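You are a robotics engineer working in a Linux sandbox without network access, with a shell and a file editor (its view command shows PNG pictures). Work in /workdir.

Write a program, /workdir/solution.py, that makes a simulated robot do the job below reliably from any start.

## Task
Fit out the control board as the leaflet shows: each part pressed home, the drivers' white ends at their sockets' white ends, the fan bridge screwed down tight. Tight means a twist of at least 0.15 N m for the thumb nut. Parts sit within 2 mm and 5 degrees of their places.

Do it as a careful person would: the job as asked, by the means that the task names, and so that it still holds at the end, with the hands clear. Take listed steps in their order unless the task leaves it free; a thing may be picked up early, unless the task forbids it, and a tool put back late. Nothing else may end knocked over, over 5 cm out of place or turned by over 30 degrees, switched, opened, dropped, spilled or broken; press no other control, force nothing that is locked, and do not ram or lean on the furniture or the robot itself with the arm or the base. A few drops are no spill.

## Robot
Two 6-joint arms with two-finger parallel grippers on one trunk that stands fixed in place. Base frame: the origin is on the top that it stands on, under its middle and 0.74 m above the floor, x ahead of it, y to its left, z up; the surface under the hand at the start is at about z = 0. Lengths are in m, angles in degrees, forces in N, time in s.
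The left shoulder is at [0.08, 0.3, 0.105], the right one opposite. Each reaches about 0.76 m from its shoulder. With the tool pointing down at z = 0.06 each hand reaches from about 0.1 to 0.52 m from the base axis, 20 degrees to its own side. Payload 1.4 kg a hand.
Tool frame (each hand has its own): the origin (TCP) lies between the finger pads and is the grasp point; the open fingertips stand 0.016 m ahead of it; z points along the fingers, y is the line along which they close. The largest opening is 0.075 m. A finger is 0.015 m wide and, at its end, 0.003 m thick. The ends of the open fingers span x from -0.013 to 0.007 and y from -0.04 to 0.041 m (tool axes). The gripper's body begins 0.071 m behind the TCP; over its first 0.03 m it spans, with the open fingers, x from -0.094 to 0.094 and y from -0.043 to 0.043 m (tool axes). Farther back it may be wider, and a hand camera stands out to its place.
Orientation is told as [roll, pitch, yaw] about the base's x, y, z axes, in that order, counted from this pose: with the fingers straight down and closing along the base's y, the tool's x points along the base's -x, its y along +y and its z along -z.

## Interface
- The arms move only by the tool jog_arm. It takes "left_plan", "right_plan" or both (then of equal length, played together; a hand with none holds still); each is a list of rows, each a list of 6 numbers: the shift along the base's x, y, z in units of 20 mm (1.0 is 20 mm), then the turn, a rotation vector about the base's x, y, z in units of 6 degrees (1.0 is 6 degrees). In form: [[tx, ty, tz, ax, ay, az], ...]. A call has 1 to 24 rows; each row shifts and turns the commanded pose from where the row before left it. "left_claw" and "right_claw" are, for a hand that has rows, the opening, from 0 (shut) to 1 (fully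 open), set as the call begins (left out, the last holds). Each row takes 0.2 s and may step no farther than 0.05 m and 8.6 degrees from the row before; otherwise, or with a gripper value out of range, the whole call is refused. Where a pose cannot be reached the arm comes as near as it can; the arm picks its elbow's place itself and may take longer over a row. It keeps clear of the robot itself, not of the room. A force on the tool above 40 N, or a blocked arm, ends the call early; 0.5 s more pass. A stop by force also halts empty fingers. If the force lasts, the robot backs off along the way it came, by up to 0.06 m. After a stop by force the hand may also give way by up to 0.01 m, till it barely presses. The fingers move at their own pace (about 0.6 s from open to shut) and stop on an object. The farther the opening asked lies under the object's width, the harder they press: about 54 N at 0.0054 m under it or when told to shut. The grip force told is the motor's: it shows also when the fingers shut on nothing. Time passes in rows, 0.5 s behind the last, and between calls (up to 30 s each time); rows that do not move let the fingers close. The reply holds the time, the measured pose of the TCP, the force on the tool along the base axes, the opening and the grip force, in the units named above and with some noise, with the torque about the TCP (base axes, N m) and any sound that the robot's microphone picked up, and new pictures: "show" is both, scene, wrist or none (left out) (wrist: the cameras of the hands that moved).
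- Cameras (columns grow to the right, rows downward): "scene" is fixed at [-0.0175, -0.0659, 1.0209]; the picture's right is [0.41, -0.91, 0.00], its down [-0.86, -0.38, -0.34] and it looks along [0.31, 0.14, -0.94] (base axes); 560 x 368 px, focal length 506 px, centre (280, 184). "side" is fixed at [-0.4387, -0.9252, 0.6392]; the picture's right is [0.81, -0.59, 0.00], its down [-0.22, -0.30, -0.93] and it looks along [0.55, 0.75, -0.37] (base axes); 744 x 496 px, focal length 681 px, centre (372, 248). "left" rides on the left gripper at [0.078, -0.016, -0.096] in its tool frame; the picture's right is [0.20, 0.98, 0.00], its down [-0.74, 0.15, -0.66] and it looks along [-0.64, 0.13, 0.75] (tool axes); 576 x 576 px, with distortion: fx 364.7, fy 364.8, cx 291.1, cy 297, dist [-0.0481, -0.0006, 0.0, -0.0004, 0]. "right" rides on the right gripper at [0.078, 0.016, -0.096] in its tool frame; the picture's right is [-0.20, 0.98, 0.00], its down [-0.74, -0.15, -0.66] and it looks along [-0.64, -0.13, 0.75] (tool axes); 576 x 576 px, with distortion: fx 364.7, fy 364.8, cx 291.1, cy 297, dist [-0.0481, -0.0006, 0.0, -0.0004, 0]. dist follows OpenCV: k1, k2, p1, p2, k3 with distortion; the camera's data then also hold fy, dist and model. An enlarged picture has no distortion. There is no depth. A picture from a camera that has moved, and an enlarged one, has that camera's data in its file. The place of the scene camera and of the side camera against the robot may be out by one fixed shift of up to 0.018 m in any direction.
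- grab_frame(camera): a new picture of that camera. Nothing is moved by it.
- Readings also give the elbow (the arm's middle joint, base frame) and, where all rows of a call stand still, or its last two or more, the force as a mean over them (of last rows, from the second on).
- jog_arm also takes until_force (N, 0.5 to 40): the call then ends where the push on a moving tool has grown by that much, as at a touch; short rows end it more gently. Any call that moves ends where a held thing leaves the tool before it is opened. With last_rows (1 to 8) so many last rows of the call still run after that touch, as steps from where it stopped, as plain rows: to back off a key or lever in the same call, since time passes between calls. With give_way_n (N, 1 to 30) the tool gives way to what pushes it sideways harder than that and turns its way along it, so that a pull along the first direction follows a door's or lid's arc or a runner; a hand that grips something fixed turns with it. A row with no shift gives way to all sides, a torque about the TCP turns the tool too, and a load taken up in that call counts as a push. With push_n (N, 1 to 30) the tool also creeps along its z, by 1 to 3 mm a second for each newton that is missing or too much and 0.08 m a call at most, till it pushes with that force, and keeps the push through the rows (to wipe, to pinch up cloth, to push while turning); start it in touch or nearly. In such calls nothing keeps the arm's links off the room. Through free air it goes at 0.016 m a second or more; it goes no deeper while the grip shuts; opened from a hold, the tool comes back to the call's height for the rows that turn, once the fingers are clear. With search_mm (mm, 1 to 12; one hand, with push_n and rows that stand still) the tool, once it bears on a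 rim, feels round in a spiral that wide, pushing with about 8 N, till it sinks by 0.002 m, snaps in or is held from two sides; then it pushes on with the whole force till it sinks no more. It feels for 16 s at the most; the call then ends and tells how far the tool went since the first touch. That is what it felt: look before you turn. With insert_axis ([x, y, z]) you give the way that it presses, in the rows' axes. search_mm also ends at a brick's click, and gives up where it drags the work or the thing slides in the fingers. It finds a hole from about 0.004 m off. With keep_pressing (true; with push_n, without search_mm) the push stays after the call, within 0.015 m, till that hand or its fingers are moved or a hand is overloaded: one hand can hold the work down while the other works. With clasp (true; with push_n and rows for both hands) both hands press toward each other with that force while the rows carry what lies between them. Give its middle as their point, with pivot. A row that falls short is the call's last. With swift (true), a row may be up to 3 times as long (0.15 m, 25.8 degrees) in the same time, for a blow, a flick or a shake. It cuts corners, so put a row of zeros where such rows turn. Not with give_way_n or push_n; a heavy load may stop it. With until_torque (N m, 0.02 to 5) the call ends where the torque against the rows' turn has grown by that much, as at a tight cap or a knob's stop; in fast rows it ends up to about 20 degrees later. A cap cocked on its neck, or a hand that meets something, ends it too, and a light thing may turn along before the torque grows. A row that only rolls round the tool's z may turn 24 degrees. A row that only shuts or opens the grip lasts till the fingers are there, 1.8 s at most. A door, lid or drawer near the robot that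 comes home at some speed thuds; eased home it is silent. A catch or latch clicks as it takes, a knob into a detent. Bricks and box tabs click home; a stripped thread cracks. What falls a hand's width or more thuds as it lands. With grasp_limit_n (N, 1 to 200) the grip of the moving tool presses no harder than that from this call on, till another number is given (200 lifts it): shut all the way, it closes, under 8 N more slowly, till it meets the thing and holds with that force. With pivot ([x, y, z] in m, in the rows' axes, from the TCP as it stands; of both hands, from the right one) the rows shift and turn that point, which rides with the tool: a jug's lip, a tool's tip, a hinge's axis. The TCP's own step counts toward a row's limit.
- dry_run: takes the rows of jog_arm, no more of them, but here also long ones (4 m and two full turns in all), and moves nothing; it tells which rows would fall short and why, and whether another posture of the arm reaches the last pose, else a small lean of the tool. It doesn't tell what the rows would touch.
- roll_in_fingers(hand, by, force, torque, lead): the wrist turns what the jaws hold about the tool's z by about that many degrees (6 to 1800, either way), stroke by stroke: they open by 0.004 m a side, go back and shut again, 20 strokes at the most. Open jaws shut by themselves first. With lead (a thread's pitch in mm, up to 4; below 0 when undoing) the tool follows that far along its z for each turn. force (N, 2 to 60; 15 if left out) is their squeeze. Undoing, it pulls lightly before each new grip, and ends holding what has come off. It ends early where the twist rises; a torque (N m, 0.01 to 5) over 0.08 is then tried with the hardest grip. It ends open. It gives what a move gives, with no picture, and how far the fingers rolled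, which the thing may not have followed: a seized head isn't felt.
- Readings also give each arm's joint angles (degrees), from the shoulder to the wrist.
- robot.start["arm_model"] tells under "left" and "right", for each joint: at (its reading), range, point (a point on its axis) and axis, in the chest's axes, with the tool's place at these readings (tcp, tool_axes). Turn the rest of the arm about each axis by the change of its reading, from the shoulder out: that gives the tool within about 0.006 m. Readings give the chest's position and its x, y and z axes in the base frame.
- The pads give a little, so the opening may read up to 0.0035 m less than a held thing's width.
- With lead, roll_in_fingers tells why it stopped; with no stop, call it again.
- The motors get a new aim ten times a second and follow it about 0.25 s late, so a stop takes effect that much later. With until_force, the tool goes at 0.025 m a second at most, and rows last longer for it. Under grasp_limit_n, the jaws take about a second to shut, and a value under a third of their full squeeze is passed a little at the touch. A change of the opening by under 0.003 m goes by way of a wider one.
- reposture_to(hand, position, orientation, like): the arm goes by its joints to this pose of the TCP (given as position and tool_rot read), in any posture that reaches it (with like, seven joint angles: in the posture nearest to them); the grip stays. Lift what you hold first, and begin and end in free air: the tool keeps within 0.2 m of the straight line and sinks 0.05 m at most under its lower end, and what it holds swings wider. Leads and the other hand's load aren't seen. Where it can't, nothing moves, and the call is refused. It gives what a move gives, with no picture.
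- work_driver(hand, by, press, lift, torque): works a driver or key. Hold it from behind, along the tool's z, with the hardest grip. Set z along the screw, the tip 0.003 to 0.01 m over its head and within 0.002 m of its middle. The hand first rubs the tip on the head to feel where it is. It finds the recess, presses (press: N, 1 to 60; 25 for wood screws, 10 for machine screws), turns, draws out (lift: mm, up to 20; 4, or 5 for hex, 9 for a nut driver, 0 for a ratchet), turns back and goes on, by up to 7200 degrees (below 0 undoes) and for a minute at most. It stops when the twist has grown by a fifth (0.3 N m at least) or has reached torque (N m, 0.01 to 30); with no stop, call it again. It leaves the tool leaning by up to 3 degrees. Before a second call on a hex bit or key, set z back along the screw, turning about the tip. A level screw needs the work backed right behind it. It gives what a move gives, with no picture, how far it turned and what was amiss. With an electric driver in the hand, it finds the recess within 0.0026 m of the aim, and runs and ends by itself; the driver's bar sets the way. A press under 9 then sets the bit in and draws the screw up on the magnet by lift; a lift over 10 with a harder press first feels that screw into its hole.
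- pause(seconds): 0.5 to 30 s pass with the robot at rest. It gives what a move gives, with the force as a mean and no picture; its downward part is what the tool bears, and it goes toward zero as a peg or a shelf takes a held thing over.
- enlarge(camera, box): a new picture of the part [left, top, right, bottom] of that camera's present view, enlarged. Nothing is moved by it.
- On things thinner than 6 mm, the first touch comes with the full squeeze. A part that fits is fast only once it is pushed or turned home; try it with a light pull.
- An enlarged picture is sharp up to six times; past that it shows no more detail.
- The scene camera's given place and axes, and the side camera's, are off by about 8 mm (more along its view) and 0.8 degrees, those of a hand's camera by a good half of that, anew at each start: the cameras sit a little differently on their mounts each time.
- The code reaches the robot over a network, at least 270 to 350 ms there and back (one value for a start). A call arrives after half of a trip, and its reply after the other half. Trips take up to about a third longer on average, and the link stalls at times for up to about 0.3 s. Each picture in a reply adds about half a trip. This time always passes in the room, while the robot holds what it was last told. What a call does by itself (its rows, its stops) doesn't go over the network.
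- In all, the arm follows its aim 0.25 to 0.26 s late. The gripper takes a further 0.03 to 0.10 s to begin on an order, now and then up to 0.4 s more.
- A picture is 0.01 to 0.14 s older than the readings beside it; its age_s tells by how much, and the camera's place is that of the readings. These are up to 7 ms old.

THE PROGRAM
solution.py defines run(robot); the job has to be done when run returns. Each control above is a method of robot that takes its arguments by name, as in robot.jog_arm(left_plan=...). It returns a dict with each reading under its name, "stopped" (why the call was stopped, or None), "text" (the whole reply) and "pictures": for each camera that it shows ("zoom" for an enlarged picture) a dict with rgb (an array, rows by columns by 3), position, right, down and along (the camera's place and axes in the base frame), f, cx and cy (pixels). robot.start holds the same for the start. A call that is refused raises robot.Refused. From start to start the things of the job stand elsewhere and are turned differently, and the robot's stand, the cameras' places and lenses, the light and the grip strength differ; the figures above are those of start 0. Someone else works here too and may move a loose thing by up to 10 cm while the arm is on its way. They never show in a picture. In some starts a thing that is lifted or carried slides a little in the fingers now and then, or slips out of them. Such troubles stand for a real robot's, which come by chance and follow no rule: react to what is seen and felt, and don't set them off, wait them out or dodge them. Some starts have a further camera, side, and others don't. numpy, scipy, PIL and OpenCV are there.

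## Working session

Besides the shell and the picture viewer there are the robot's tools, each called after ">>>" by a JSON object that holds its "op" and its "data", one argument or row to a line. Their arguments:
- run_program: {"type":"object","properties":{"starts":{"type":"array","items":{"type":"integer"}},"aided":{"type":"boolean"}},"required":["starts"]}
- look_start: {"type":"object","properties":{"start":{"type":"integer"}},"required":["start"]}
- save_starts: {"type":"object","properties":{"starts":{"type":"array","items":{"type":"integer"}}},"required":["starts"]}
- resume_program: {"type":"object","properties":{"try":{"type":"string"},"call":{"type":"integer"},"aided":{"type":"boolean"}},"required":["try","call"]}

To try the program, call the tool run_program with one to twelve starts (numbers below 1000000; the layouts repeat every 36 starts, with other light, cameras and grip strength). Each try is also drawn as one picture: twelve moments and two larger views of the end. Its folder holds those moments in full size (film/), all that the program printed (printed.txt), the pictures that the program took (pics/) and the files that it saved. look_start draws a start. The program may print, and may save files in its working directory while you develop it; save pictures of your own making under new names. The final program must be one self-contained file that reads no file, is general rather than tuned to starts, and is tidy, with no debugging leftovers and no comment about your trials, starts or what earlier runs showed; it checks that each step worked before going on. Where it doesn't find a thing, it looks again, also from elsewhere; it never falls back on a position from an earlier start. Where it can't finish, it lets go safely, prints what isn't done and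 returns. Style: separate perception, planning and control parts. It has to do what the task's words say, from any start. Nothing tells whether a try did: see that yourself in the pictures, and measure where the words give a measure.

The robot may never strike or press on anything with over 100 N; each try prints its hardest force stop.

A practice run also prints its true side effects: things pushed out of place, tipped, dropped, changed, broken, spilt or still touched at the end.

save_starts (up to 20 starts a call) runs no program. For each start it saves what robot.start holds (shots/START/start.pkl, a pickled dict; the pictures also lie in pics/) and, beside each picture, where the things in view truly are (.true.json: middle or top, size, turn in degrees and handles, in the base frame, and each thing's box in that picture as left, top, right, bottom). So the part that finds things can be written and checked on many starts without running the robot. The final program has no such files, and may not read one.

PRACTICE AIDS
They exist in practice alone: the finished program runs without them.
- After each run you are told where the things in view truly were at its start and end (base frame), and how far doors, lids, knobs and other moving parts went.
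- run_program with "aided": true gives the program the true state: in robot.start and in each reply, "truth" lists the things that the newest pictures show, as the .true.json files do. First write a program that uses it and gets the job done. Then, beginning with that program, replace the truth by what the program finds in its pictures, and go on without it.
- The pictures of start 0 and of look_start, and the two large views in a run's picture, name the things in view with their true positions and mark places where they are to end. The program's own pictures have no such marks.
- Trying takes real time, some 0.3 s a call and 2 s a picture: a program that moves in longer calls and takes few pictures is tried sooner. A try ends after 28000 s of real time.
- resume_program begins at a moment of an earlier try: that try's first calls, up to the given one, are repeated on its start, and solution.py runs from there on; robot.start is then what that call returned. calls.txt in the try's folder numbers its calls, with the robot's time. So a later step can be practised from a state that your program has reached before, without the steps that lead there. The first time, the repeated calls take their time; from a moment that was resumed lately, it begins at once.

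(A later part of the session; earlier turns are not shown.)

```bash
cd /workdir; cat src/40_calibration.py src/45_parts.py 
```

```text
# ======================================================================================
# Perception: where the board, the hands and their cameras truly are
# ======================================================================================

class ArmModel:
    """The true pose of a tool and its camera, given the joint readings.

    The errors are, in groups of six: the joints' zeros, their gains, their play, their sag,
    the pose of the arm's foot, and the pose of the camera on the hand.
    """
    USUAL = np.r_[np.zeros(12), -0.15, np.full(5, -0.04), np.zeros(18)]
    SPREAD = np.r_[1.2, 2, 2, 4, 2.5, 3.5, np.full(6, 0.35), np.full(6, 0.03), np.full(6, 0.4),
                   6, 6, 5, 0.6, 0.6, 0.05, 4, 4, 8, 0.5, 0.5, 0.5]

    def __init__(self, kinematics, told_mount):
        self.kinematics, self.told_mount = kinematics, told_mount
        self.adopt(self.USUAL.copy())

    def adopt(self, errors):
        self.errors = errors
        foot = pose(self.kinematics.base)
        self.foot = nudged(foot, errors[24:30]) @ inv(foot)
        self.mount = self.told_mount @ pose(errors[30:33], rot(errors[33:]))

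    def terms(self, q, play):
        """What each joint's zero, gain, play and sag are multiplied by."""
        weight = apply(self.kinematics.forward(q), (-35, 0, -85))
        levers = np.degrees(self.kinematics.jacobian(q, weight)[2]) / 200
        return np.array([np.ones(6), (q - (0, 20, 90, 40, 90, 0)) / 100, play, levers])

    def bent(self, q, terms):
        return q + np.sum(self.errors[:24].reshape(4, 6) * terms, axis=0)

    def tool(self, q, play=np.zeros(6)):
        return self.foot @ self.kinematics.forward(self.bent(q, self.terms(q, play)))

    def rough_joints(self, tools):
        """Readings for a stack of true tool poses, to within a degree."""
        return self.kinematics.joints(inv(self.foot) @ tools) - self.errors[:6]

    def joints(self, tool, play=np.zeros(6)):
        q = self.rough_joints(tool)
        return q if np.isnan(q).any() else 2 * q + self.errors[:6] - self.bent(q, self.terms(q, play))

    def sensitivity(self, q, terms, point):
        """The camera's pose, and how a point that rides with it moves with each error."""
        bent = self.bent(q, terms)
        camera = self.foot @ self.kinematics.forward(bent) @ self.mount
        joints = self.kinematics.jacobian(bent, apply(inv(self.foot), point))
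        columns = [joints * row for row in terms]
        return camera, np.hstack(columns + [rigid_jacobian(pose(self.kinematics.base), point), rigid_jacobian(camera, point)])


def rigid_jacobian(frame, point):
    """Shift of a point and turn, per mm along and per degree about the axes of a frame that carries it."""
    axes = frame[:3, :3]
    return np.block([[axes, np.radians(np.cross(axes.T, point - frame[:3, 3])).T], [np.zeros((3, 3)), axes]])


class Calibration:
    """Finds the board's place and both arms' errors together from their views of the board."""

    def __init__(self, models):
        self.models, self.board, self.sightings, self.mounts = models, None, [], {}
        spreads = np.r_[100, 100, 30, np.concatenate([m.SPREAD for m in models])]
        self.prior = np.diag(spreads ** -2.0)
        self.information = self.prior

    def columns(self, model):
        first = 3 + len(model.SPREAD) * self.models.index(model)
        return np.r_[0:3, first:first + len(model.SPREAD)]

    def jacobian(self, model, q, terms):
        """The camera's pose, and how the board's pose as seen by it depends on the unknowns."""
        camera, by_errors = model.sensitivity(q, terms, self.board[:3, 3])
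        J = np.zeros((6, len(self.prior)))
        J[:, self.columns(model)] = np.hstack([-np.eye(6)[:, [0, 1, 5]], by_errors])
        joints = by_errors[:, :6]
        return camera, J, joints @ joints.T * 0.04 ** 2 + np.linalg.inv(belief(0.2, 0.04))

    def doubt(self, model, q):
        """Covariance of the board's pose as it would be seen from these joints."""
        _, J, noise = self.jacobian(model, q, model.terms(q, np.zeros(6)))
        return J @ np.linalg.solve(self.information, J.T) + noise

    def add_mount(self, model, fit):
        """Takes in a fit of the gripper's own shape, made in the tool's frame."""
        mount = inv(fit.pose) @ model.mount
        to_mount = rigid_jacobian(model.mount, np.zeros(3))
        covariance = np.linalg.inv(fit.information) + np.linalg.inv(belief(0.4, 0.4))
        self.mounts[model] = (mount, to_mount.T @ np.linalg.solve(covariance, to_mount))
        self.solve()

    def add_board(self, model, q, play, camera, fit):
        if self.board is None:
            self.board = pose((*fit.pose[:2, 3], BOARD_HEIGHT), rot(EZ * heading_of(fit.pose)))
        self.sightings.append((model, q, model.terms(q, play), inv(camera) @ fit.pose, np.linalg.inv(fit.information)))
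        self.solve()

    def solve(self):
        for sweep in range(4):
            gradient = self.prior @ np.r_[np.zeros(3), np.concatenate([m.errors - m.USUAL for m in self.models])]
            self.information = self.prior.copy()
            for model, (mount, weight) in self.mounts.items():
                columns, own = self.columns(model)[-6:], inv(mount) @ model.mount
                self.information[np.ix_(columns, columns)] += weight
                gradient[columns] += weight @ np.r_[own[:3, 3], rotvec(own)]
            for model, q, terms, seen, covariance in self.sightings:
                camera, J, noise = self.jacobian(model, q, terms)
                miss, weight = difference(camera @ seen, self.board), np.linalg.inv(covariance + noise)
                if sweep >= 2:
                    weight = weight / (1 + miss @ weight @ miss / 30)
                self.information += J.T @ weight @ J
                gradient += J.T @ weight @ miss
            step = -np.linalg.solve(self.information, gradient)
            if self.board is not None:
                self.board = nudged(self.board, np.r_[step[:2], 0, 0, 0, step[2]])
            for model in self.models:
                model.adopt(model.errors + step[self.columns(model)[3:]])


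def heading_of(T):
    return float(np.degrees(np.arctan2(T[1, 0], T[0, 0])))


def fit_gripper(view, opening):
    """The gripper's pose in a view whose camera is given in the tool's frame."""
    shape, fits = gripper_shape(opening), []
    for depth in (-12, -4, 4, 12):
        start = pose(view.camera[:3, 2] * depth)
        fits.append(fit_shape(view, shape, start, belief(6, 0.5), reach=9, quick=True))
    best = max(fits, key=lambda fit: fit.evidence)
    return fit_shape(view, shape, best.pose, belief(10, 0.5), reach=2, expected=np.eye(4))


def patches_of(mask, brush):
    """Outlines of the patches in a mask, with their holes filled and what is thinner than the brush cut off."""
    mask = cv2.morphologyEx(np.uint8(mask), cv2.MORPH_CLOSE, np.ones((5, 5)))
    cv2.drawContours(mask, cv2.findContours(mask, cv2.RETR_EXTERNAL, cv2.CHAIN_APPROX_SIMPLE)[0], -1, 1, cv2.FILLED)
    mask = cv2.morphologyEx(mask, cv2.MORPH_OPEN, cv2.getStructuringElement(cv2.MORPH_ELLIPSE, (int(brush) | 1,) * 2))
    return [contour[:, 0] for contour in cv2.findContours(mask, cv2.RETR_EXTERNAL, cv2.CHAIN_APPROX_SIMPLE)[0]]


def rectangle_round(points):
    """Pose and sides of the least rectangle round points that lie level; x runs along its long side."""
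    middle, sides, turn = cv2.minAreaRect(np.float32(points[:, :2]))
    return pose((*middle, points[0, 2]), rot(EZ * (turn + 90 * (sides[1] > sides[0])))), np.array(sorted(sides)[::-1])


def board_by_colour(view, near):
    """Rough poses of the board, from the green patch of about its size that lies nearest to a point."""
    image = view.blurred(1.0)
    green = image[..., 1] - np.maximum(image[..., 0], image[..., 2]) > 0.08 * image[..., 1] + 4
    patches = [rectangle_round(view.on_level(outline, 8.0)) for outline in patches_of(green, 10 * view.f / view.depth(near))]
    patches = [where for where, sides in patches if 130 < sides[0] < 290 and 60 < sides[1] < 190]
    patches.sort(key=lambda where: np.linalg.norm(where[:3, 3] - near))
    return [where @ pose((0, 0, BOARD_HEIGHT - 8), rot(EZ * turn)) for where in patches[:1] for turn in (0, 180)]


def find_board(view, guesses, doubt, blockers):
    """The board's pose in a view, or None; the first of the guesses is in doubt by so many mm."""
    loose, eye = belief(25, 6), view.camera[:3, 3]

    def searched():
        for guess, scale in itertools.product(guesses, (1, 0.96, 1.04, 0.92, 1.08)):
            rotations = [rot(EZ * turn) @ guess[:3, :3] for turn in range(-9, 10, 3)]
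            yield from search_shape(view, BOARD, None, eye + (apply(guess, BOARD.centre) - eye) * scale, rotations, 48, blockers)

    for starts in (guesses[:int(doubt < 30)], searched()):
        fits = [fit_shape(view, BOARD, start, loose, reach=10, blockers=blockers, quick=True) for start in starts]
        if fits:
            best = fit_shape(view, BOARD, max(fits, key=lambda fit: fit.evidence).pose, loose, reach=3, blockers=blockers)
            if best.support > 0.6:
                return best
    return None


# ======================================================================================
# Perception: the parts and what else lies about
# ======================================================================================

@dataclass(eq=False)
class Part:
    """A part as last seen; `covariance` tells how sure its pose is."""
    kind: Kind
    pose: np.ndarray
    covariance: np.ndarray
    home: bool = False
    setbacks: int = 0

    @property
    def middle(self):
        return apply(self.pose, self.kind.shape.centre)

    @property
    def corners(self):
        return apply(self.pose, self.kind.shape.corners)


@dataclass
class Sighting:
    """A part fitted to pictures, the evidence for it, and the least share of its edges that they show."""
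    part: Part
    evidence: float
    support: float


def like_poses(kind, where):
    return np.array([where @ pose(rotation=rot(EZ * turn)) for turn in kind.turns])


def offset_from(kind, where, wanted):
    """How a part's pose differs from a wanted one, whichever way round it may be: shift and turn."""
    return min((difference(where, each) for each in like_poses(kind, wanted)), key=lambda step: np.linalg.norm(step[3:]))


def loosened(covariance, shift, turn):
    return covariance + np.linalg.inv(belief(shift, turn))


def rotations_of(kind):
    ups = kind.rests if len(kind.rests) == 1 else (EZ, -EZ, EX, -EX, EY, -EY)
    span = kind.turns[1] if len(kind.turns) > 1 else 360
    step = min(15, 260 / kind.shape.reach)
    return [rot(EZ * heading) @ rot_between(up, EZ) for up in ups
            for heading in np.arange(0, span if up[2] else 360, step)]


def fit_in_views(views, kind, start, reach=2.5):
    """Fits a part in several views (view, blockers) in turn."""
    where, covariance, evidence, support = start, np.linalg.inv(belief(8, 8)), 0.0, []
    for view, blockers in views:
        fit = fit_shape(view, kind.shape, where, np.linalg.inv(covariance), reach * max(1, kind.shape.reach / 35), blockers)
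        where, covariance = fit.pose, loosened(np.linalg.inv(fit.information), 0.8, 0.5)
        evidence += fit.evidence + COLOUR_WEIGHT * colour_evidence(view, kind, where, blockers)
        support.append(fit.support)
    return Sighting(Part(kind, where, covariance), evidence, min(support))


def identify(views, kinds, centre, radius=12.0, guess=None):
    """The parts of these kinds that may lie round a point, the likeliest first."""
    found = [fit_in_views(views, guess.kind, guess.pose)] if guess else []
    for kind, first in itertools.product(kinds, range(len(views))[-2:]):
        ordered = views[first:] + views[:first]
        view, blockers = ordered[0]
        starts = search_shape(view, kind.shape, kind.colour, centre, rotations_of(kind), radius, blockers, keep=6)
        found += [fit_in_views(ordered, kind, start) for start in starts]
    if found:
        best = max(found, key=lambda sighting: sighting.evidence).part
        turned = [rot(axis * turn) for axis in np.eye(3) for turn in (180, -18, 18)] if len(best.kind.rests) > 1 else []
        middle = pose(best.kind.shape.centre)
        found += [fit_in_views(views, best.kind, best.pose @ middle @ pose(rotation=turn) @ inv(middle)) for turn in turned]
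    return sorted(found, key=lambda sighting: -sighting.evidence)


def lead_of(sightings):
    """By how much evidence the first sighting beats the best that is turned otherwise."""
    best = sightings[0]
    rivals = [other.evidence for other in sightings
              if np.linalg.norm(offset_from(best.part.kind, other.part.pose, best.part.pose)[3:]) > 30]
    return best.evidence - max(rivals, default=0.0)


def track(view, kind, expected, prior, blockers, radius=9.0):
    """Fits a part that is about where it is expected, and searches round there if it fits badly."""
    fit = fit_shape(view, kind.shape, expected, prior, 3.0, blockers)
    if fit.support < 0.65:
        rotations = [rot(turn) @ expected[:3, :3] for turn in (np.zeros(3), *(10 * np.eye(3)), *(-10 * np.eye(3)))]
        for start in search_shape(view, kind.shape, kind.colour, apply(expected, kind.shape.centre), rotations, radius, blockers):
            other = fit_shape(view, kind.shape, start, prior / 6, 2.5, blockers, expected=expected)
            fit = other if other.evidence > fit.evidence + 10 else fit
    return fit


def find_in_seat(view, kind, seat, blockers):
    """Fits a part that stands in its place, home or not; if it fits badly, it may be cocked."""
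    starts = [shifted(seat, EZ * share * kind.pins) for share in (0, 0.4, 0.8)]
    fits = [fit_shape(view, kind.shape, start, belief((0.5, 0.5, 3), 3), 2.5, blockers) for start in starts]
    if max(fit.support for fit in fits) < 0.7:
        for start, axis in itertools.product(starts[1:], (EX, -EX, EY, -EY)):
            cocked = start @ pose(-EZ * kind.pins, rot(axis * min(14, 180 / kind.shape.reach))) @ pose(EZ * kind.pins)
            fits.append(fit_shape(view, kind.shape, cocked, belief((1, 1, 2), 6), 2.5, blockers))
    return max(fits, key=lambda fit: fit.evidence)
```

```bash
cd /workdir; cat src/46_bench.py src/50_space.py
```

```text
# ======================================================================================
# Perception: maps of the bench
# ======================================================================================

CELL = 2.0
CELLS = np.stack(np.meshgrid(np.arange(0, 720, CELL), np.arange(-540, 540, CELL), indexing="ij"), -1)
NOWHERE = np.zeros(CELLS.shape[:2], bool)
WORK_AREA = (CELLS[..., 0] > 50) & (CELLS[..., 0] < 590) & (np.abs(CELLS[..., 1]) < 384)


def at_level(height):
    return np.dstack([CELLS, np.full(NOWHERE.shape, float(height))])


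def cell_of(points):
    """Row and column of the cells under points."""
    return tuple(np.clip(((points[..., k] - CELLS[0, 0, k]) / CELL + 0.5).astype(int), 0, NOWHERE.shape[k] - 1) for k in (0, 1))


def distance_to(mask):
    return np.minimum(cv2.distanceTransform(np.uint8(~mask), cv2.DIST_L2, 5), 1000) * CELL


def grown(mask, by):
    return distance_to(mask) <= by if by > 0 else distance_to(~mask) > -by


def hull_of(points):
    corners = cv2.convexHull(np.int32((points[:, :2] - CELLS[0, 0])[:, ::-1] / CELL + 0.5))
    return cv2.fillConvexPoly(np.zeros(NOWHERE.shape, np.uint8), corners, 1) > 0


def regions_of(mask, least):
    """The connected regions of a mask that are larger than so many mm2."""
    _, labels, stats, _ = cv2.connectedComponentsWithStats(np.uint8(mask), connectivity=4)
    return [labels == k for k in np.flatnonzero(stats[:, cv2.CC_STAT_AREA] * CELL ** 2 > least) if k]


def union(masks):
    return np.any([NOWHERE, *masks], axis=0)


def clear_pixels(view, blockers):
    """A mask, a sixth of the picture's size, of where the view isn't blocked."""
    grid = np.stack(np.meshgrid(*(np.arange(0, size, 6.0) for size in view.size)), -1)
    clear = ~view.hidden(grid.reshape(-1, 2), np.inf, blockers).reshape(grid.shape[:2])
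    return cv2.erode(np.uint8(clear), np.ones((3, 3)), borderValue=0) > 0


def in_sight(view, clear, points):
    """Which points show in a view with these clear pixels, and not too slantwise."""
    columns, rows = np.moveaxis(np.clip(view.pixels(points) / 6 + 0.5, 0, len(clear) - 1).astype(int), -1, 0)
    return clear[rows, columns] & (unit(view.camera[:3, 3] - points)[..., 2] > 0.62)


class Chart:
    """A wide view redrawn as a map: what it shows, where the bench is bare, and where leaflets stand."""

    def __init__(self, view, blockers):
        self.view, self.blockers, self.clear = view, blockers, clear_pixels(view, blockers)
        self.shown = in_sight(view, self.clear, at_level(0))
        self.image = image = self.level(0)
        brightness, saturation = image.mean(2), np.ptp(image, axis=2) / (image.max(2) + 1)
        slope = np.sqrt(sum(np.sum(cv2.Sobel(image, cv2.CV_32F, a, 1 - a) ** 2, axis=2) for a in (0, 1)) / 3) / 8
        smooth = self.shown & (slope < 0.035 * brightness + 0.5)
        self.ground = np.percentile(np.r_[brightness[smooth & (saturation < 0.25)], 100], 35)
        dull = (saturation < 0.58) & (brightness > 0.55 * self.ground) & (brightness < 1.4 * self.ground)
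        self.pale = self.shown & (brightness > 1.35 * self.ground) & (saturation < 0.3)
        paper = grown(grown(self.pale & (CELLS[..., 0] > 430), 3), -3)
        self.paper = union(hull_of(CELLS[region]) for region in regions_of(grown(grown(paper, -3), 3), 3000))
        self.bare = union(regions_of(smooth & dull & ~self.paper, 800))

    def level(self, height):
        return sample(self.view.blurred(1.0), self.view.pixels(at_level(height)))

    def shadow(self, corners, height):
        """The cells at this height in whose direction the view shows a thing with these corners."""
        eye = self.view.camera[:3, 3]
        return hull_of(eye + (corners - eye) * (height - eye[2]) / np.minimum(corners[:, 2:] - eye[2], -20))

    def marks(self, kind):
        """How much each cell looks like this kind of part, and the height at which the cells are taken."""
        if kind.colour is None:
            height = kind.shape.hi[:, 2].max()
            grey = self.level(height).mean(2)
            rings = [cv2.warpAffine(grey, np.c_[np.eye(2), offset / CELL], grey.shape[::-1]) for offset in circle(0, 0, 14, 12)]
            ring = np.min(rings, axis=0)
            return np.clip(1 - grey / (ring + 1), 0, 1) * (ring > 1.2 * self.ground), height
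        image = self.level(10)
        behind = cv2.medianBlur(np.uint8(image), 25).astype(np.float32)
        apart = np.linalg.norm(image - behind, axis=2) > 0.25 * np.linalg.norm(behind, axis=2)
        return likeness(image, kind.colour) * apart, 10

    def seeds(self, kind, known):
        """Points where such a part may lie, the likeliest first, away from known things (their corners)."""
        marks, height = self.marks(kind)
        visible = in_sight(self.view, self.clear, at_level(height))
        marked = (marks > 0.3) & visible & ~self.paper & ~grown(union(self.shadow(corners, height) for corners in known), 3)
        usable, seeds = grown(visible, -10) & WORK_AREA, []
        for region in regions_of(grown(marked, 2), 0):
            middle, worth = CELLS[region].mean(0), np.sum(marks[region]) * CELL ** 2
            if np.ptp(CELLS[region], axis=0).max() < 62 and usable[cell_of(middle)] and worth > (35 if kind.colour else 4):
                seeds.append((worth, self.view.on_level(self.view.pixels(np.r_[middle, height]), 10)))
        return [point for _, point in sorted(seeds, key=lambda seed: -seed[0])[:6]]


def top_view(shape, material, heading):
    """A pattern to match a shape by from above: positive on this material, negative round the shape."""
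    span = np.arange(-int(shape.reach / 4 + 3), int(shape.reach / 4 + 4)) * 4.0
    grid = np.stack(np.meshgrid(span, span, indexing="ij"), -1)
    face, _ = shape.cast(pose((0, 0, 1e4), rot(EX * 180)) @ pose(rotation=rot(EZ * heading)), grid.reshape(-1, 2) * (1e-4, -1e-4))
    face = face.reshape(grid.shape[:2])
    inside = (face >= 0) & (shape.face_materials[face] == MATERIAL_INDEX[material])
    other = (cv2.dilate(np.uint8(face >= 0), np.ones((5, 5))) > 0) & ~inside
    return np.float32(inside / inside.sum() - other / other.sum())


@lru_cache(maxsize=None)
def top_views(shape, material):
    return [(heading, top_view(shape, material, heading)) for heading in range(0, 180, 4)]


def find_flat(charts, shape, material):
    """Fits a large flat thing where the charts together show its colour; None if they don't."""
    alike = [chart.pale & ~chart.paper if material == "metal" else likeness(chart.image, material) * chart.shown for chart in charts]
    layer = np.float32(np.sum(alike, axis=0) / np.maximum(np.sum([chart.shown for chart in charts], axis=0), 1))[::2, ::2]
    options = []
    for heading, pattern in top_views(shape, material):
        scores = cv2.filter2D(layer, -1, pattern, borderType=cv2.BORDER_CONSTANT) * WORK_AREA[::2, ::2]
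        options.append((scores.max(), heading, CELLS[::2, ::2][np.unravel_index(scores.argmax(), scores.shape)]))
    score, heading, middle = max(options, key=lambda option: option[0])
    if score < 0.45:
        return None
    starts = [pose((*middle, 0), rot(EZ * (heading + turn))) for turn in (0, 180)]
    footprint = hull_of(apply(starts[0], shape.corners))
    chart = max(charts, key=lambda each: np.sum(each.shown & footprint))
    if np.sum(chart.shown & footprint) < 0.7 * footprint.sum():
        return None
    fits = [fit_shape(chart.view, shape, start, belief((8, 8, 1), (0.4, 0.4, 5)), 8, chart.blockers) for start in starts]
    best = max(fits, key=lambda fit: fit.evidence)
    return best if best.support > 0.45 else None


class Terrain:
    """What may stand on the bench besides the known things: low clutter, and leaflets that lean back."""
    HEIGHT, LEAN = 42.0, np.radians(21)

    def __init__(self):
        self.free, self.shown, self.paper = NOWHERE, NOWHERE, NOWHERE
        self.update()

    def update(self):
        clutter = grown(grown(~self.free, -5), 4)
        tall = clutter & (self.paper | ~self.shown & (CELLS[..., 0] > 470))
        self.to_clutter, self.to_tall = (distance_to(mask) - distance_to(~mask) for mask in (clutter, grown(grown(tall, -8), 8)))

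    def take(self, charts, known):
        """Takes in charts, and the corners of the things that are known."""
        explained = union(chart.shadow(corners, 0) & chart.shown for chart in charts for corners in known)
        explained |= union(hull_of(corners) for corners in known)
        self.free = union([self.free, grown(explained, 8), *(chart.bare for chart in charts)])
        self.shown = union([self.shown, *(chart.shown for chart in charts)])
        self.paper = union([self.paper, *(chart.paper for chart in charts)])
        self.update()

    def gaps(self, points):
        beside, above = self.to_clutter[cell_of(points)], points[..., 2] - self.HEIGHT
        low = np.hypot(np.maximum(beside, 0), np.maximum(above, 0)) + np.minimum(np.maximum(beside, above), 0)
        return np.minimum(low, self.to_tall[cell_of(points - EX * points[..., 2:] * np.tan(self.LEAN))] * np.cos(self.LEAN))


class Bench:
    """All that is known of the bench: the board, the other fixtures by their shapes, the parts and the terrain."""

    def __init__(self):
        self.fixtures, self.parts, self.terrain, self.last_seen = {}, [], Terrain(), {}

    @property
    def board(self):
        return self.fixtures[BOARD]

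    def missing(self, kind):
        return sum(each is kind for step in STEPS for _, each, _ in step) - sum(part.kind is kind for part in self.parts)

    def loose(self, kind=None):
        return [part for part in self.parts if not part.home and kind in (None, part.kind)]

    def add(self, part):
        """Takes in a part; if that makes one too many, it is the nearest of its kind, which has been moved."""
        if not self.missing(part.kind):
            if not self.loose(part.kind):
                return
            self.parts.remove(min(self.loose(part.kind), key=lambda other: np.linalg.norm(other.middle - part.middle)))
        self.parts.append(part)

    def boxes(self, without=()):
        boxes = [box for shape, where in self.fixtures.items() for box in solid_boxes(shape, where)]
        for part in self.parts:
            if part not in without:
                boxes += (solid_boxes if part.kind is BRIDGE else bounding_boxes)(part.kind.shape, part.pose)
        return boxes

    def blockers(self, near, without=()):
        """The shapes that may hide something near a point."""
        things = [(part.kind.shape, part.pose) for part in self.parts if part not in without] + list(self.fixtures.items())
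        return [(shape, where) for shape, where in things
                if shape not in without and np.linalg.norm(apply(where, shape.centre) - near) < shape.reach + 60]

    def outlines(self):
        """The corners of each thing."""
        return [part.corners for part in self.parts] + [apply(where, shape.corners) for shape, where in self.fixtures.items()]

    def level_under(self, point):
        """The height of the table, or of the fixture's broad face that lies under a point."""
        levels = [0.0]
        for shape, where in self.fixtures.items():
            under = (np.abs(apply(inv(where), point) - (shape.lo + shape.hi) / 2) < (shape.hi - shape.lo) / 2)[:, :2].all(1)
            levels += list(shape.hi[under & ((shape.hi - shape.lo)[:, 0] > 100), 2] - shape.lo[:, 2].min())
        return max(levels)

    def ground(self, part):
        """Sets a part's height so that it rests on what is under it, if it nearly does."""
        lowest = part.corners[part.corners[:, 2].argmin()]
        drop = lowest[2] - self.level_under(lowest)
        if abs(drop) < 3.0:
            part.pose = shifted(part.pose, -EZ * drop)


# ======================================================================================
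# Planning: free space, routes and viewpoints
# ======================================================================================

DOWN = np.diag([-1.0, 1.0, -1.0])


def box_between(where, lo, hi):
    """A box is the pose of its middle and its half sizes."""
    return where @ pose((np.asarray(lo) + hi) / 2), (np.asarray(hi, float) - lo) / 2


def bounding_boxes(shape, where):
    return [box_between(where, shape.lo.min(0), shape.hi.max(0))]


def solid_boxes(shape, where):
    return [box_between(where, lo, hi) for lo, hi in zip(shape.lo, shape.hi) if hi[2] - lo[2] > 1.5]


def box_blockers(boxes):
    return [(Shape([block(0, 0, 2 * half[0], 2 * half[1], -half[2], half[2], "black")]), where) for where, half in boxes]


def box_gaps(points, radii, boxes, within):
    """For each set of spheres, the least distance to each box (`within` at most)."""
    gaps = np.full((len(points), len(boxes)), float(within))
    flat = points.reshape(-1, 3)
    owner, radii = np.repeat(np.arange(len(points)), points.shape[1]), np.tile(radii, len(points))
    low = np.flatnonzero(flat[:, 2] - radii < 50 + within)
    sets = [(flat[rows], owner[rows], radii[rows], flat[rows].T.copy()) for rows in (low, slice(None))]
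    for k, (where, half) in enumerate(boxes):
        middle, extent = where[:3, 3], np.abs(where[:3, :3]) @ half + within
        spots, owners, sizes, axes = sets[int(middle[2] + extent[2] > 50 + within)]
        near = np.flatnonzero(np.abs(axes[0] - middle[0]) < extent[0] + sizes)
        near = near[(np.abs(spots[near, 1:] - middle[1:]) < extent[1:] + sizes[near, None]).all(1)]
        beyond = np.abs((spots[near] - middle) @ where[:3, :3]) - half
        distance = np.linalg.norm(np.maximum(beyond, 0), axis=1) + np.minimum(beyond.max(1), 0)
        np.minimum.at(gaps[:, k], owners[near], distance - sizes[near])
    return gaps


def finger_points(opening, shut_to):
    """Points on the outer faces of the open fingers and on the edges of their inner faces when shut."""
    points = []
    for z in (16, 14.5, 11, 7, 3, -2, -8, -15, -23, -32, -41, -52, -69):
        back, front, inner, outer = (np.interp(-z, -FINGER[:, 0], column) for column in FINGER.T[1:])
        across = np.linspace(back, front, int((front - back) / (3.5 + 0.14 * (16 - z))) + 2)
        for side in (-1, 1):
            points += [(x, side * (opening / 2 + outer), z) for x in across]
            points += [(x, side * (shut_to / 2 + inner), z) for x in (back, front)]
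    return points


class Reach:
    """Where one arm can go, and how close it then comes to the things around; it shuns joints that gave trouble."""

    def __init__(self, model, terrain):
        self.model, self.kinematics, self.terrain, self.shunned = model, model.kinematics, terrain, []
        self.side = np.sign(self.kinematics.base[1])

    def hand(self, opening, shut_to=None, load=None):
        """Spheres in the tool's frame that cover the hand, and a load (shape, pose) in it."""
        points = finger_points(opening, opening if shut_to is None else shut_to)
        points += [(x, y, z) for x in (-94, -69, -44, -19, 6) for y in (-45, -22, 0, 22, 45) for z in (-69, -90)]
        points += list(apply(self.model.told_mount, list(itertools.product((-11, 0, 11), (-11, 0, 11), (0, -14, -28)))))
        points = np.array(points)
        radii = 0.03 * np.maximum(np.linalg.norm(points - (0, 0, 10), axis=1) - 20, 0)
        extra = [(-44, 0, -115, 34), (-44, 0, -140, 34), (10, 0, -135, 10), (35, 0, -128, 10), (60, 0, -120, 10)]
        if load is not None:
            shape, where = load
            lo, hi = shape.lo.min(0), shape.hi.max(0)
            grid = itertools.product(*(np.linspace(a, b, int((b - a) / 14) + 2) for a, b in zip(lo, hi)))
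            extra += [(*point, 0.5) for point in apply(where, list(grid))]
        return np.r_[np.c_[points, radii], extra]

    def limbs(self, tools):
        return apply(self.model.foot, self.kinematics.limbs(inv(self.model.foot) @ tools))

    def gaps(self, tools, hand, boxes, within):
        """Distances of hand and arm to each box, the terrain, the arm itself and the table, for a stack of tool poses."""
        points = np.einsum("kij,nj->kni", tools[:, :3, :3], hand[:, :3]) + tools[:, None, :3, 3]
        limbs = self.limbs(tools)
        forearm = [limbs[:, 1] + share * (limbs[:, 2] - limbs[:, 1]) for share in (0.3, 0.55, 0.8)]
        arm = np.concatenate([limbs[:, 1:], np.stack(forearm, 1)], 1)
        spheres, radii = np.concatenate([points, arm], 1), np.r_[hand[:, 3], 50, 46, 40, 42, 36, 36, 36]
        table = (spheres[..., 2] - radii).min(1)
        upper = limbs[:, 1] - limbs[:, 0]
        from_shoulder = points[:, ::4] - limbs[:, :1]
        share = np.clip(np.einsum("kni,ki->kn", from_shoulder, upper) / self.kinematics.upper ** 2, 0, 1)
        own = (np.linalg.norm(from_shoulder - share[..., None] * upper[:, None], axis=2) - hand[::4, 3] - 38).min(1)
        terrain = (self.terrain.gaps(spheres) - radii).min(1)
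        return np.minimum(np.c_[box_gaps(spheres, radii, boxes, within), terrain, own, table], within)

    def joint_costs(self, tools):
        joints = self.model.rough_joints(tools)
        margin = self.kinematics.margin(joints)
        shunned = sum(3.5 * (np.abs(joints - q).max(-1) < 12) for q in self.shunned)
        return np.where(margin > 2.5, (np.maximum(9 - margin, 0) / 6) ** 2 + shunned, np.inf)

    def sway(self, tools):
        """A cost for fine work with the elbow so straight that the arm sways."""
        return np.nan_to_num(np.maximum(72 - self.model.rough_joints(tools)[:, 2], 0) / 12) ** 2

    def costs(self, tools, hand, boxes, lift=0.0, comfort=6.0, table=True):
        """How awkward each tool pose is, with a straight lift from it: 0 in open space, infinite where it can't be had."""
        costs = self.joint_costs(tools) + np.minimum(self.joint_costs(pose(EZ * lift) @ tools), 12)
        for rows in np.array_split(np.flatnonzero(np.isfinite(costs)), np.isfinite(costs).sum() // 400 + 1):
            if len(rows):
                gaps = self.gaps(tools[rows], hand, boxes, comfort)[:, :None if table else -1]
                costs[rows] += np.where(gaps.min(1) > 0.2, 2 * np.sum((1 - gaps / comfort) ** 2, axis=1), np.inf)
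        return costs

    def limb_boxes(self, q, girth):
        limbs = self.limbs(self.model.tool(q))
        return [box_between(pose(a, rot_between(EZ, b - a)), np.full(3, -girth), girth + EZ * np.linalg.norm(b - a))
                for a, b in zip(limbs[:-1], limbs[1:])]

    def bulk(self, q):
        """Boxes round the arm as it stands, for the other arm to keep clear of."""
        tool = self.model.tool(q)
        hand = [box_between(tool, (-100, -65, -150), (15, 65, 16)), box_between(tool, (0, -40, -140), (115, 40, -80))]
        return hand + self.limb_boxes(q, 45)

    def lifted(self, q, shift):
        """Joints with the tool shifted, as nearly as the arm can."""
        moved = self.kinematics.joints(shifted(self.kinematics.forward(q), shift))
        return np.clip(q if np.isnan(moved).any() else moved, *(self.kinematics.range + (1.5, -1.5)).T)

    def ways(self, start, goal, hand):
        """Ways from joints to joints: straight, then raised and drawn in more and more, then by detours."""
        steps = int(max(np.abs(goal - start).max() / 6, 2)) + 1
        swell = np.sin(np.linspace(0, np.pi, steps))[:, None]
        chance = np.random.default_rng(0)
        plain = [(np.zeros(6), *option) for option in sorted(itertools.product((0, 50, 110), (0, 48, 66, 100, 160)), key=sum)]
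        detours = [(chance.normal(0, 8 + k / 4, 6), 0, 66) for k in range(60)]
        for bulge, inward, level in plain + detours:
            way = [start]
            for q, share in zip(np.linspace(start, goal, steps) + swell * bulge, np.minimum(2 * swell, 1)):
                tool = self.model.tool(q)
                lowest = (apply(tool, hand[:, :3])[:, 2] - hand[:, 3]).min()
                outward = unit((tool[:3, 3] - self.kinematics.base) * (1, 1, 0))
                way.append(self.lifted(q, EZ * max(level - lowest, 0) - outward * inward * share))
            yield np.array(way + [goal])

    def route(self, start, goal, hand, boxes, margin=14.0):
        """The first way that keeps the margin, or else the clearest that will do."""
        best = (4 - margin, None)
        for way in self.ways(start, goal, hand):
            tools = np.array([self.model.tool(q) for q in resample(way, self.kinematics, 0.35)])
            gaps = self.gaps(tools, hand, boxes, margin).min(1)
            run = np.r_[0, np.cumsum(np.linalg.norm(np.diff(tools[:, :3, 3], axis=0), axis=1))]
            wanted = np.minimum(margin, np.minimum(gaps[0] + 0.2 * run, gaps[-1] + 0.2 * (run[-1] - run)) - 1)
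            slack = np.nan_to_num(gaps - wanted, nan=-99).min()
            if slack >= 0:
                return way
            best = max(best, (slack, way), key=lambda option: option[0])
        return best[1]

    def viewpoints(self, target, distances, boxes, margin=20.0, sight=(0.0, -0.33, 1.0)):
        """Tool poses from which the camera has a free sight of a point, and the directions of sight."""
        turns = itertools.product(range(-40, 50, 10), (-30, -15, 0, 15, 30), range(-180, 180, 20))
        rotations = Rotation.from_euler("yxz", list(turns), degrees=True).as_matrix() @ DOWN
        ray = self.model.mount[:3, :3] @ unit(np.array(sight))
        rotations = rotations[(rotations @ ray)[:, 2] < -0.6]
        tools = np.tile(np.eye(4), (len(distances), len(rotations), 1, 1))
        tools[..., :3, :3] = rotations
        for row, distance in zip(tools, distances):
            row[:, :3, 3] = target - rotations @ (self.model.mount[:3, 3] + ray * distance)
        tools = tools.reshape(-1, 4, 4)
        tools = tools[self.joint_costs(tools) < 0.3]
        tools = tools[self.gaps(tools, self.hand(FULL_OPENING)[::2], boxes, margin).min(1) >= margin]
        sights = tools[:, :3, :3] @ ray
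        along = target - sights[:, None] * np.arange(24, min(distances), 10)[:, None]
        apart = box_gaps(target[None, None], np.zeros(1), boxes, 9.0)[0] > 2
        free = (box_gaps(along, np.full(along.shape[1], 8.0), boxes, 1.0)[:, apart] > 0).all(1)
        return tools[free], sights[free]


def resample(way, kinematics, pace=1.0, ease=False):
    """Joint angles along a way, a row's step apart at most; with `ease`, gentler at both ends."""
    dense = np.concatenate([np.linspace(a, b, int(np.abs(b - a).max() / 2) + 1, endpoint=False)
                            for a, b in zip(way[:-1], way[1:])] + [way[-1:]])
    tools = [kinematics.forward(q) for q in dense]
    sizes = [max(np.divide(pose_gap(a, b), (40, 7.5)).max(), 1e-6) for a, b in zip(tools[:-1], tools[1:])]
    run = np.r_[0, np.cumsum(np.maximum(sizes, np.abs(np.diff(dense, axis=0)).max(1) / 10))] / pace
    count = int(np.ceil(run[-1])) + 2 * ease
    speeds = np.minimum(1.0, 0.35 * np.minimum(np.arange(count), np.arange(count)[::-1]) + 0.3) if ease else np.ones(count)
    marks = np.r_[0, np.cumsum(speeds)] / speeds.sum() * run[-1]
    return np.column_stack([np.interp(marks, run, column) for column in dense.T])
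```

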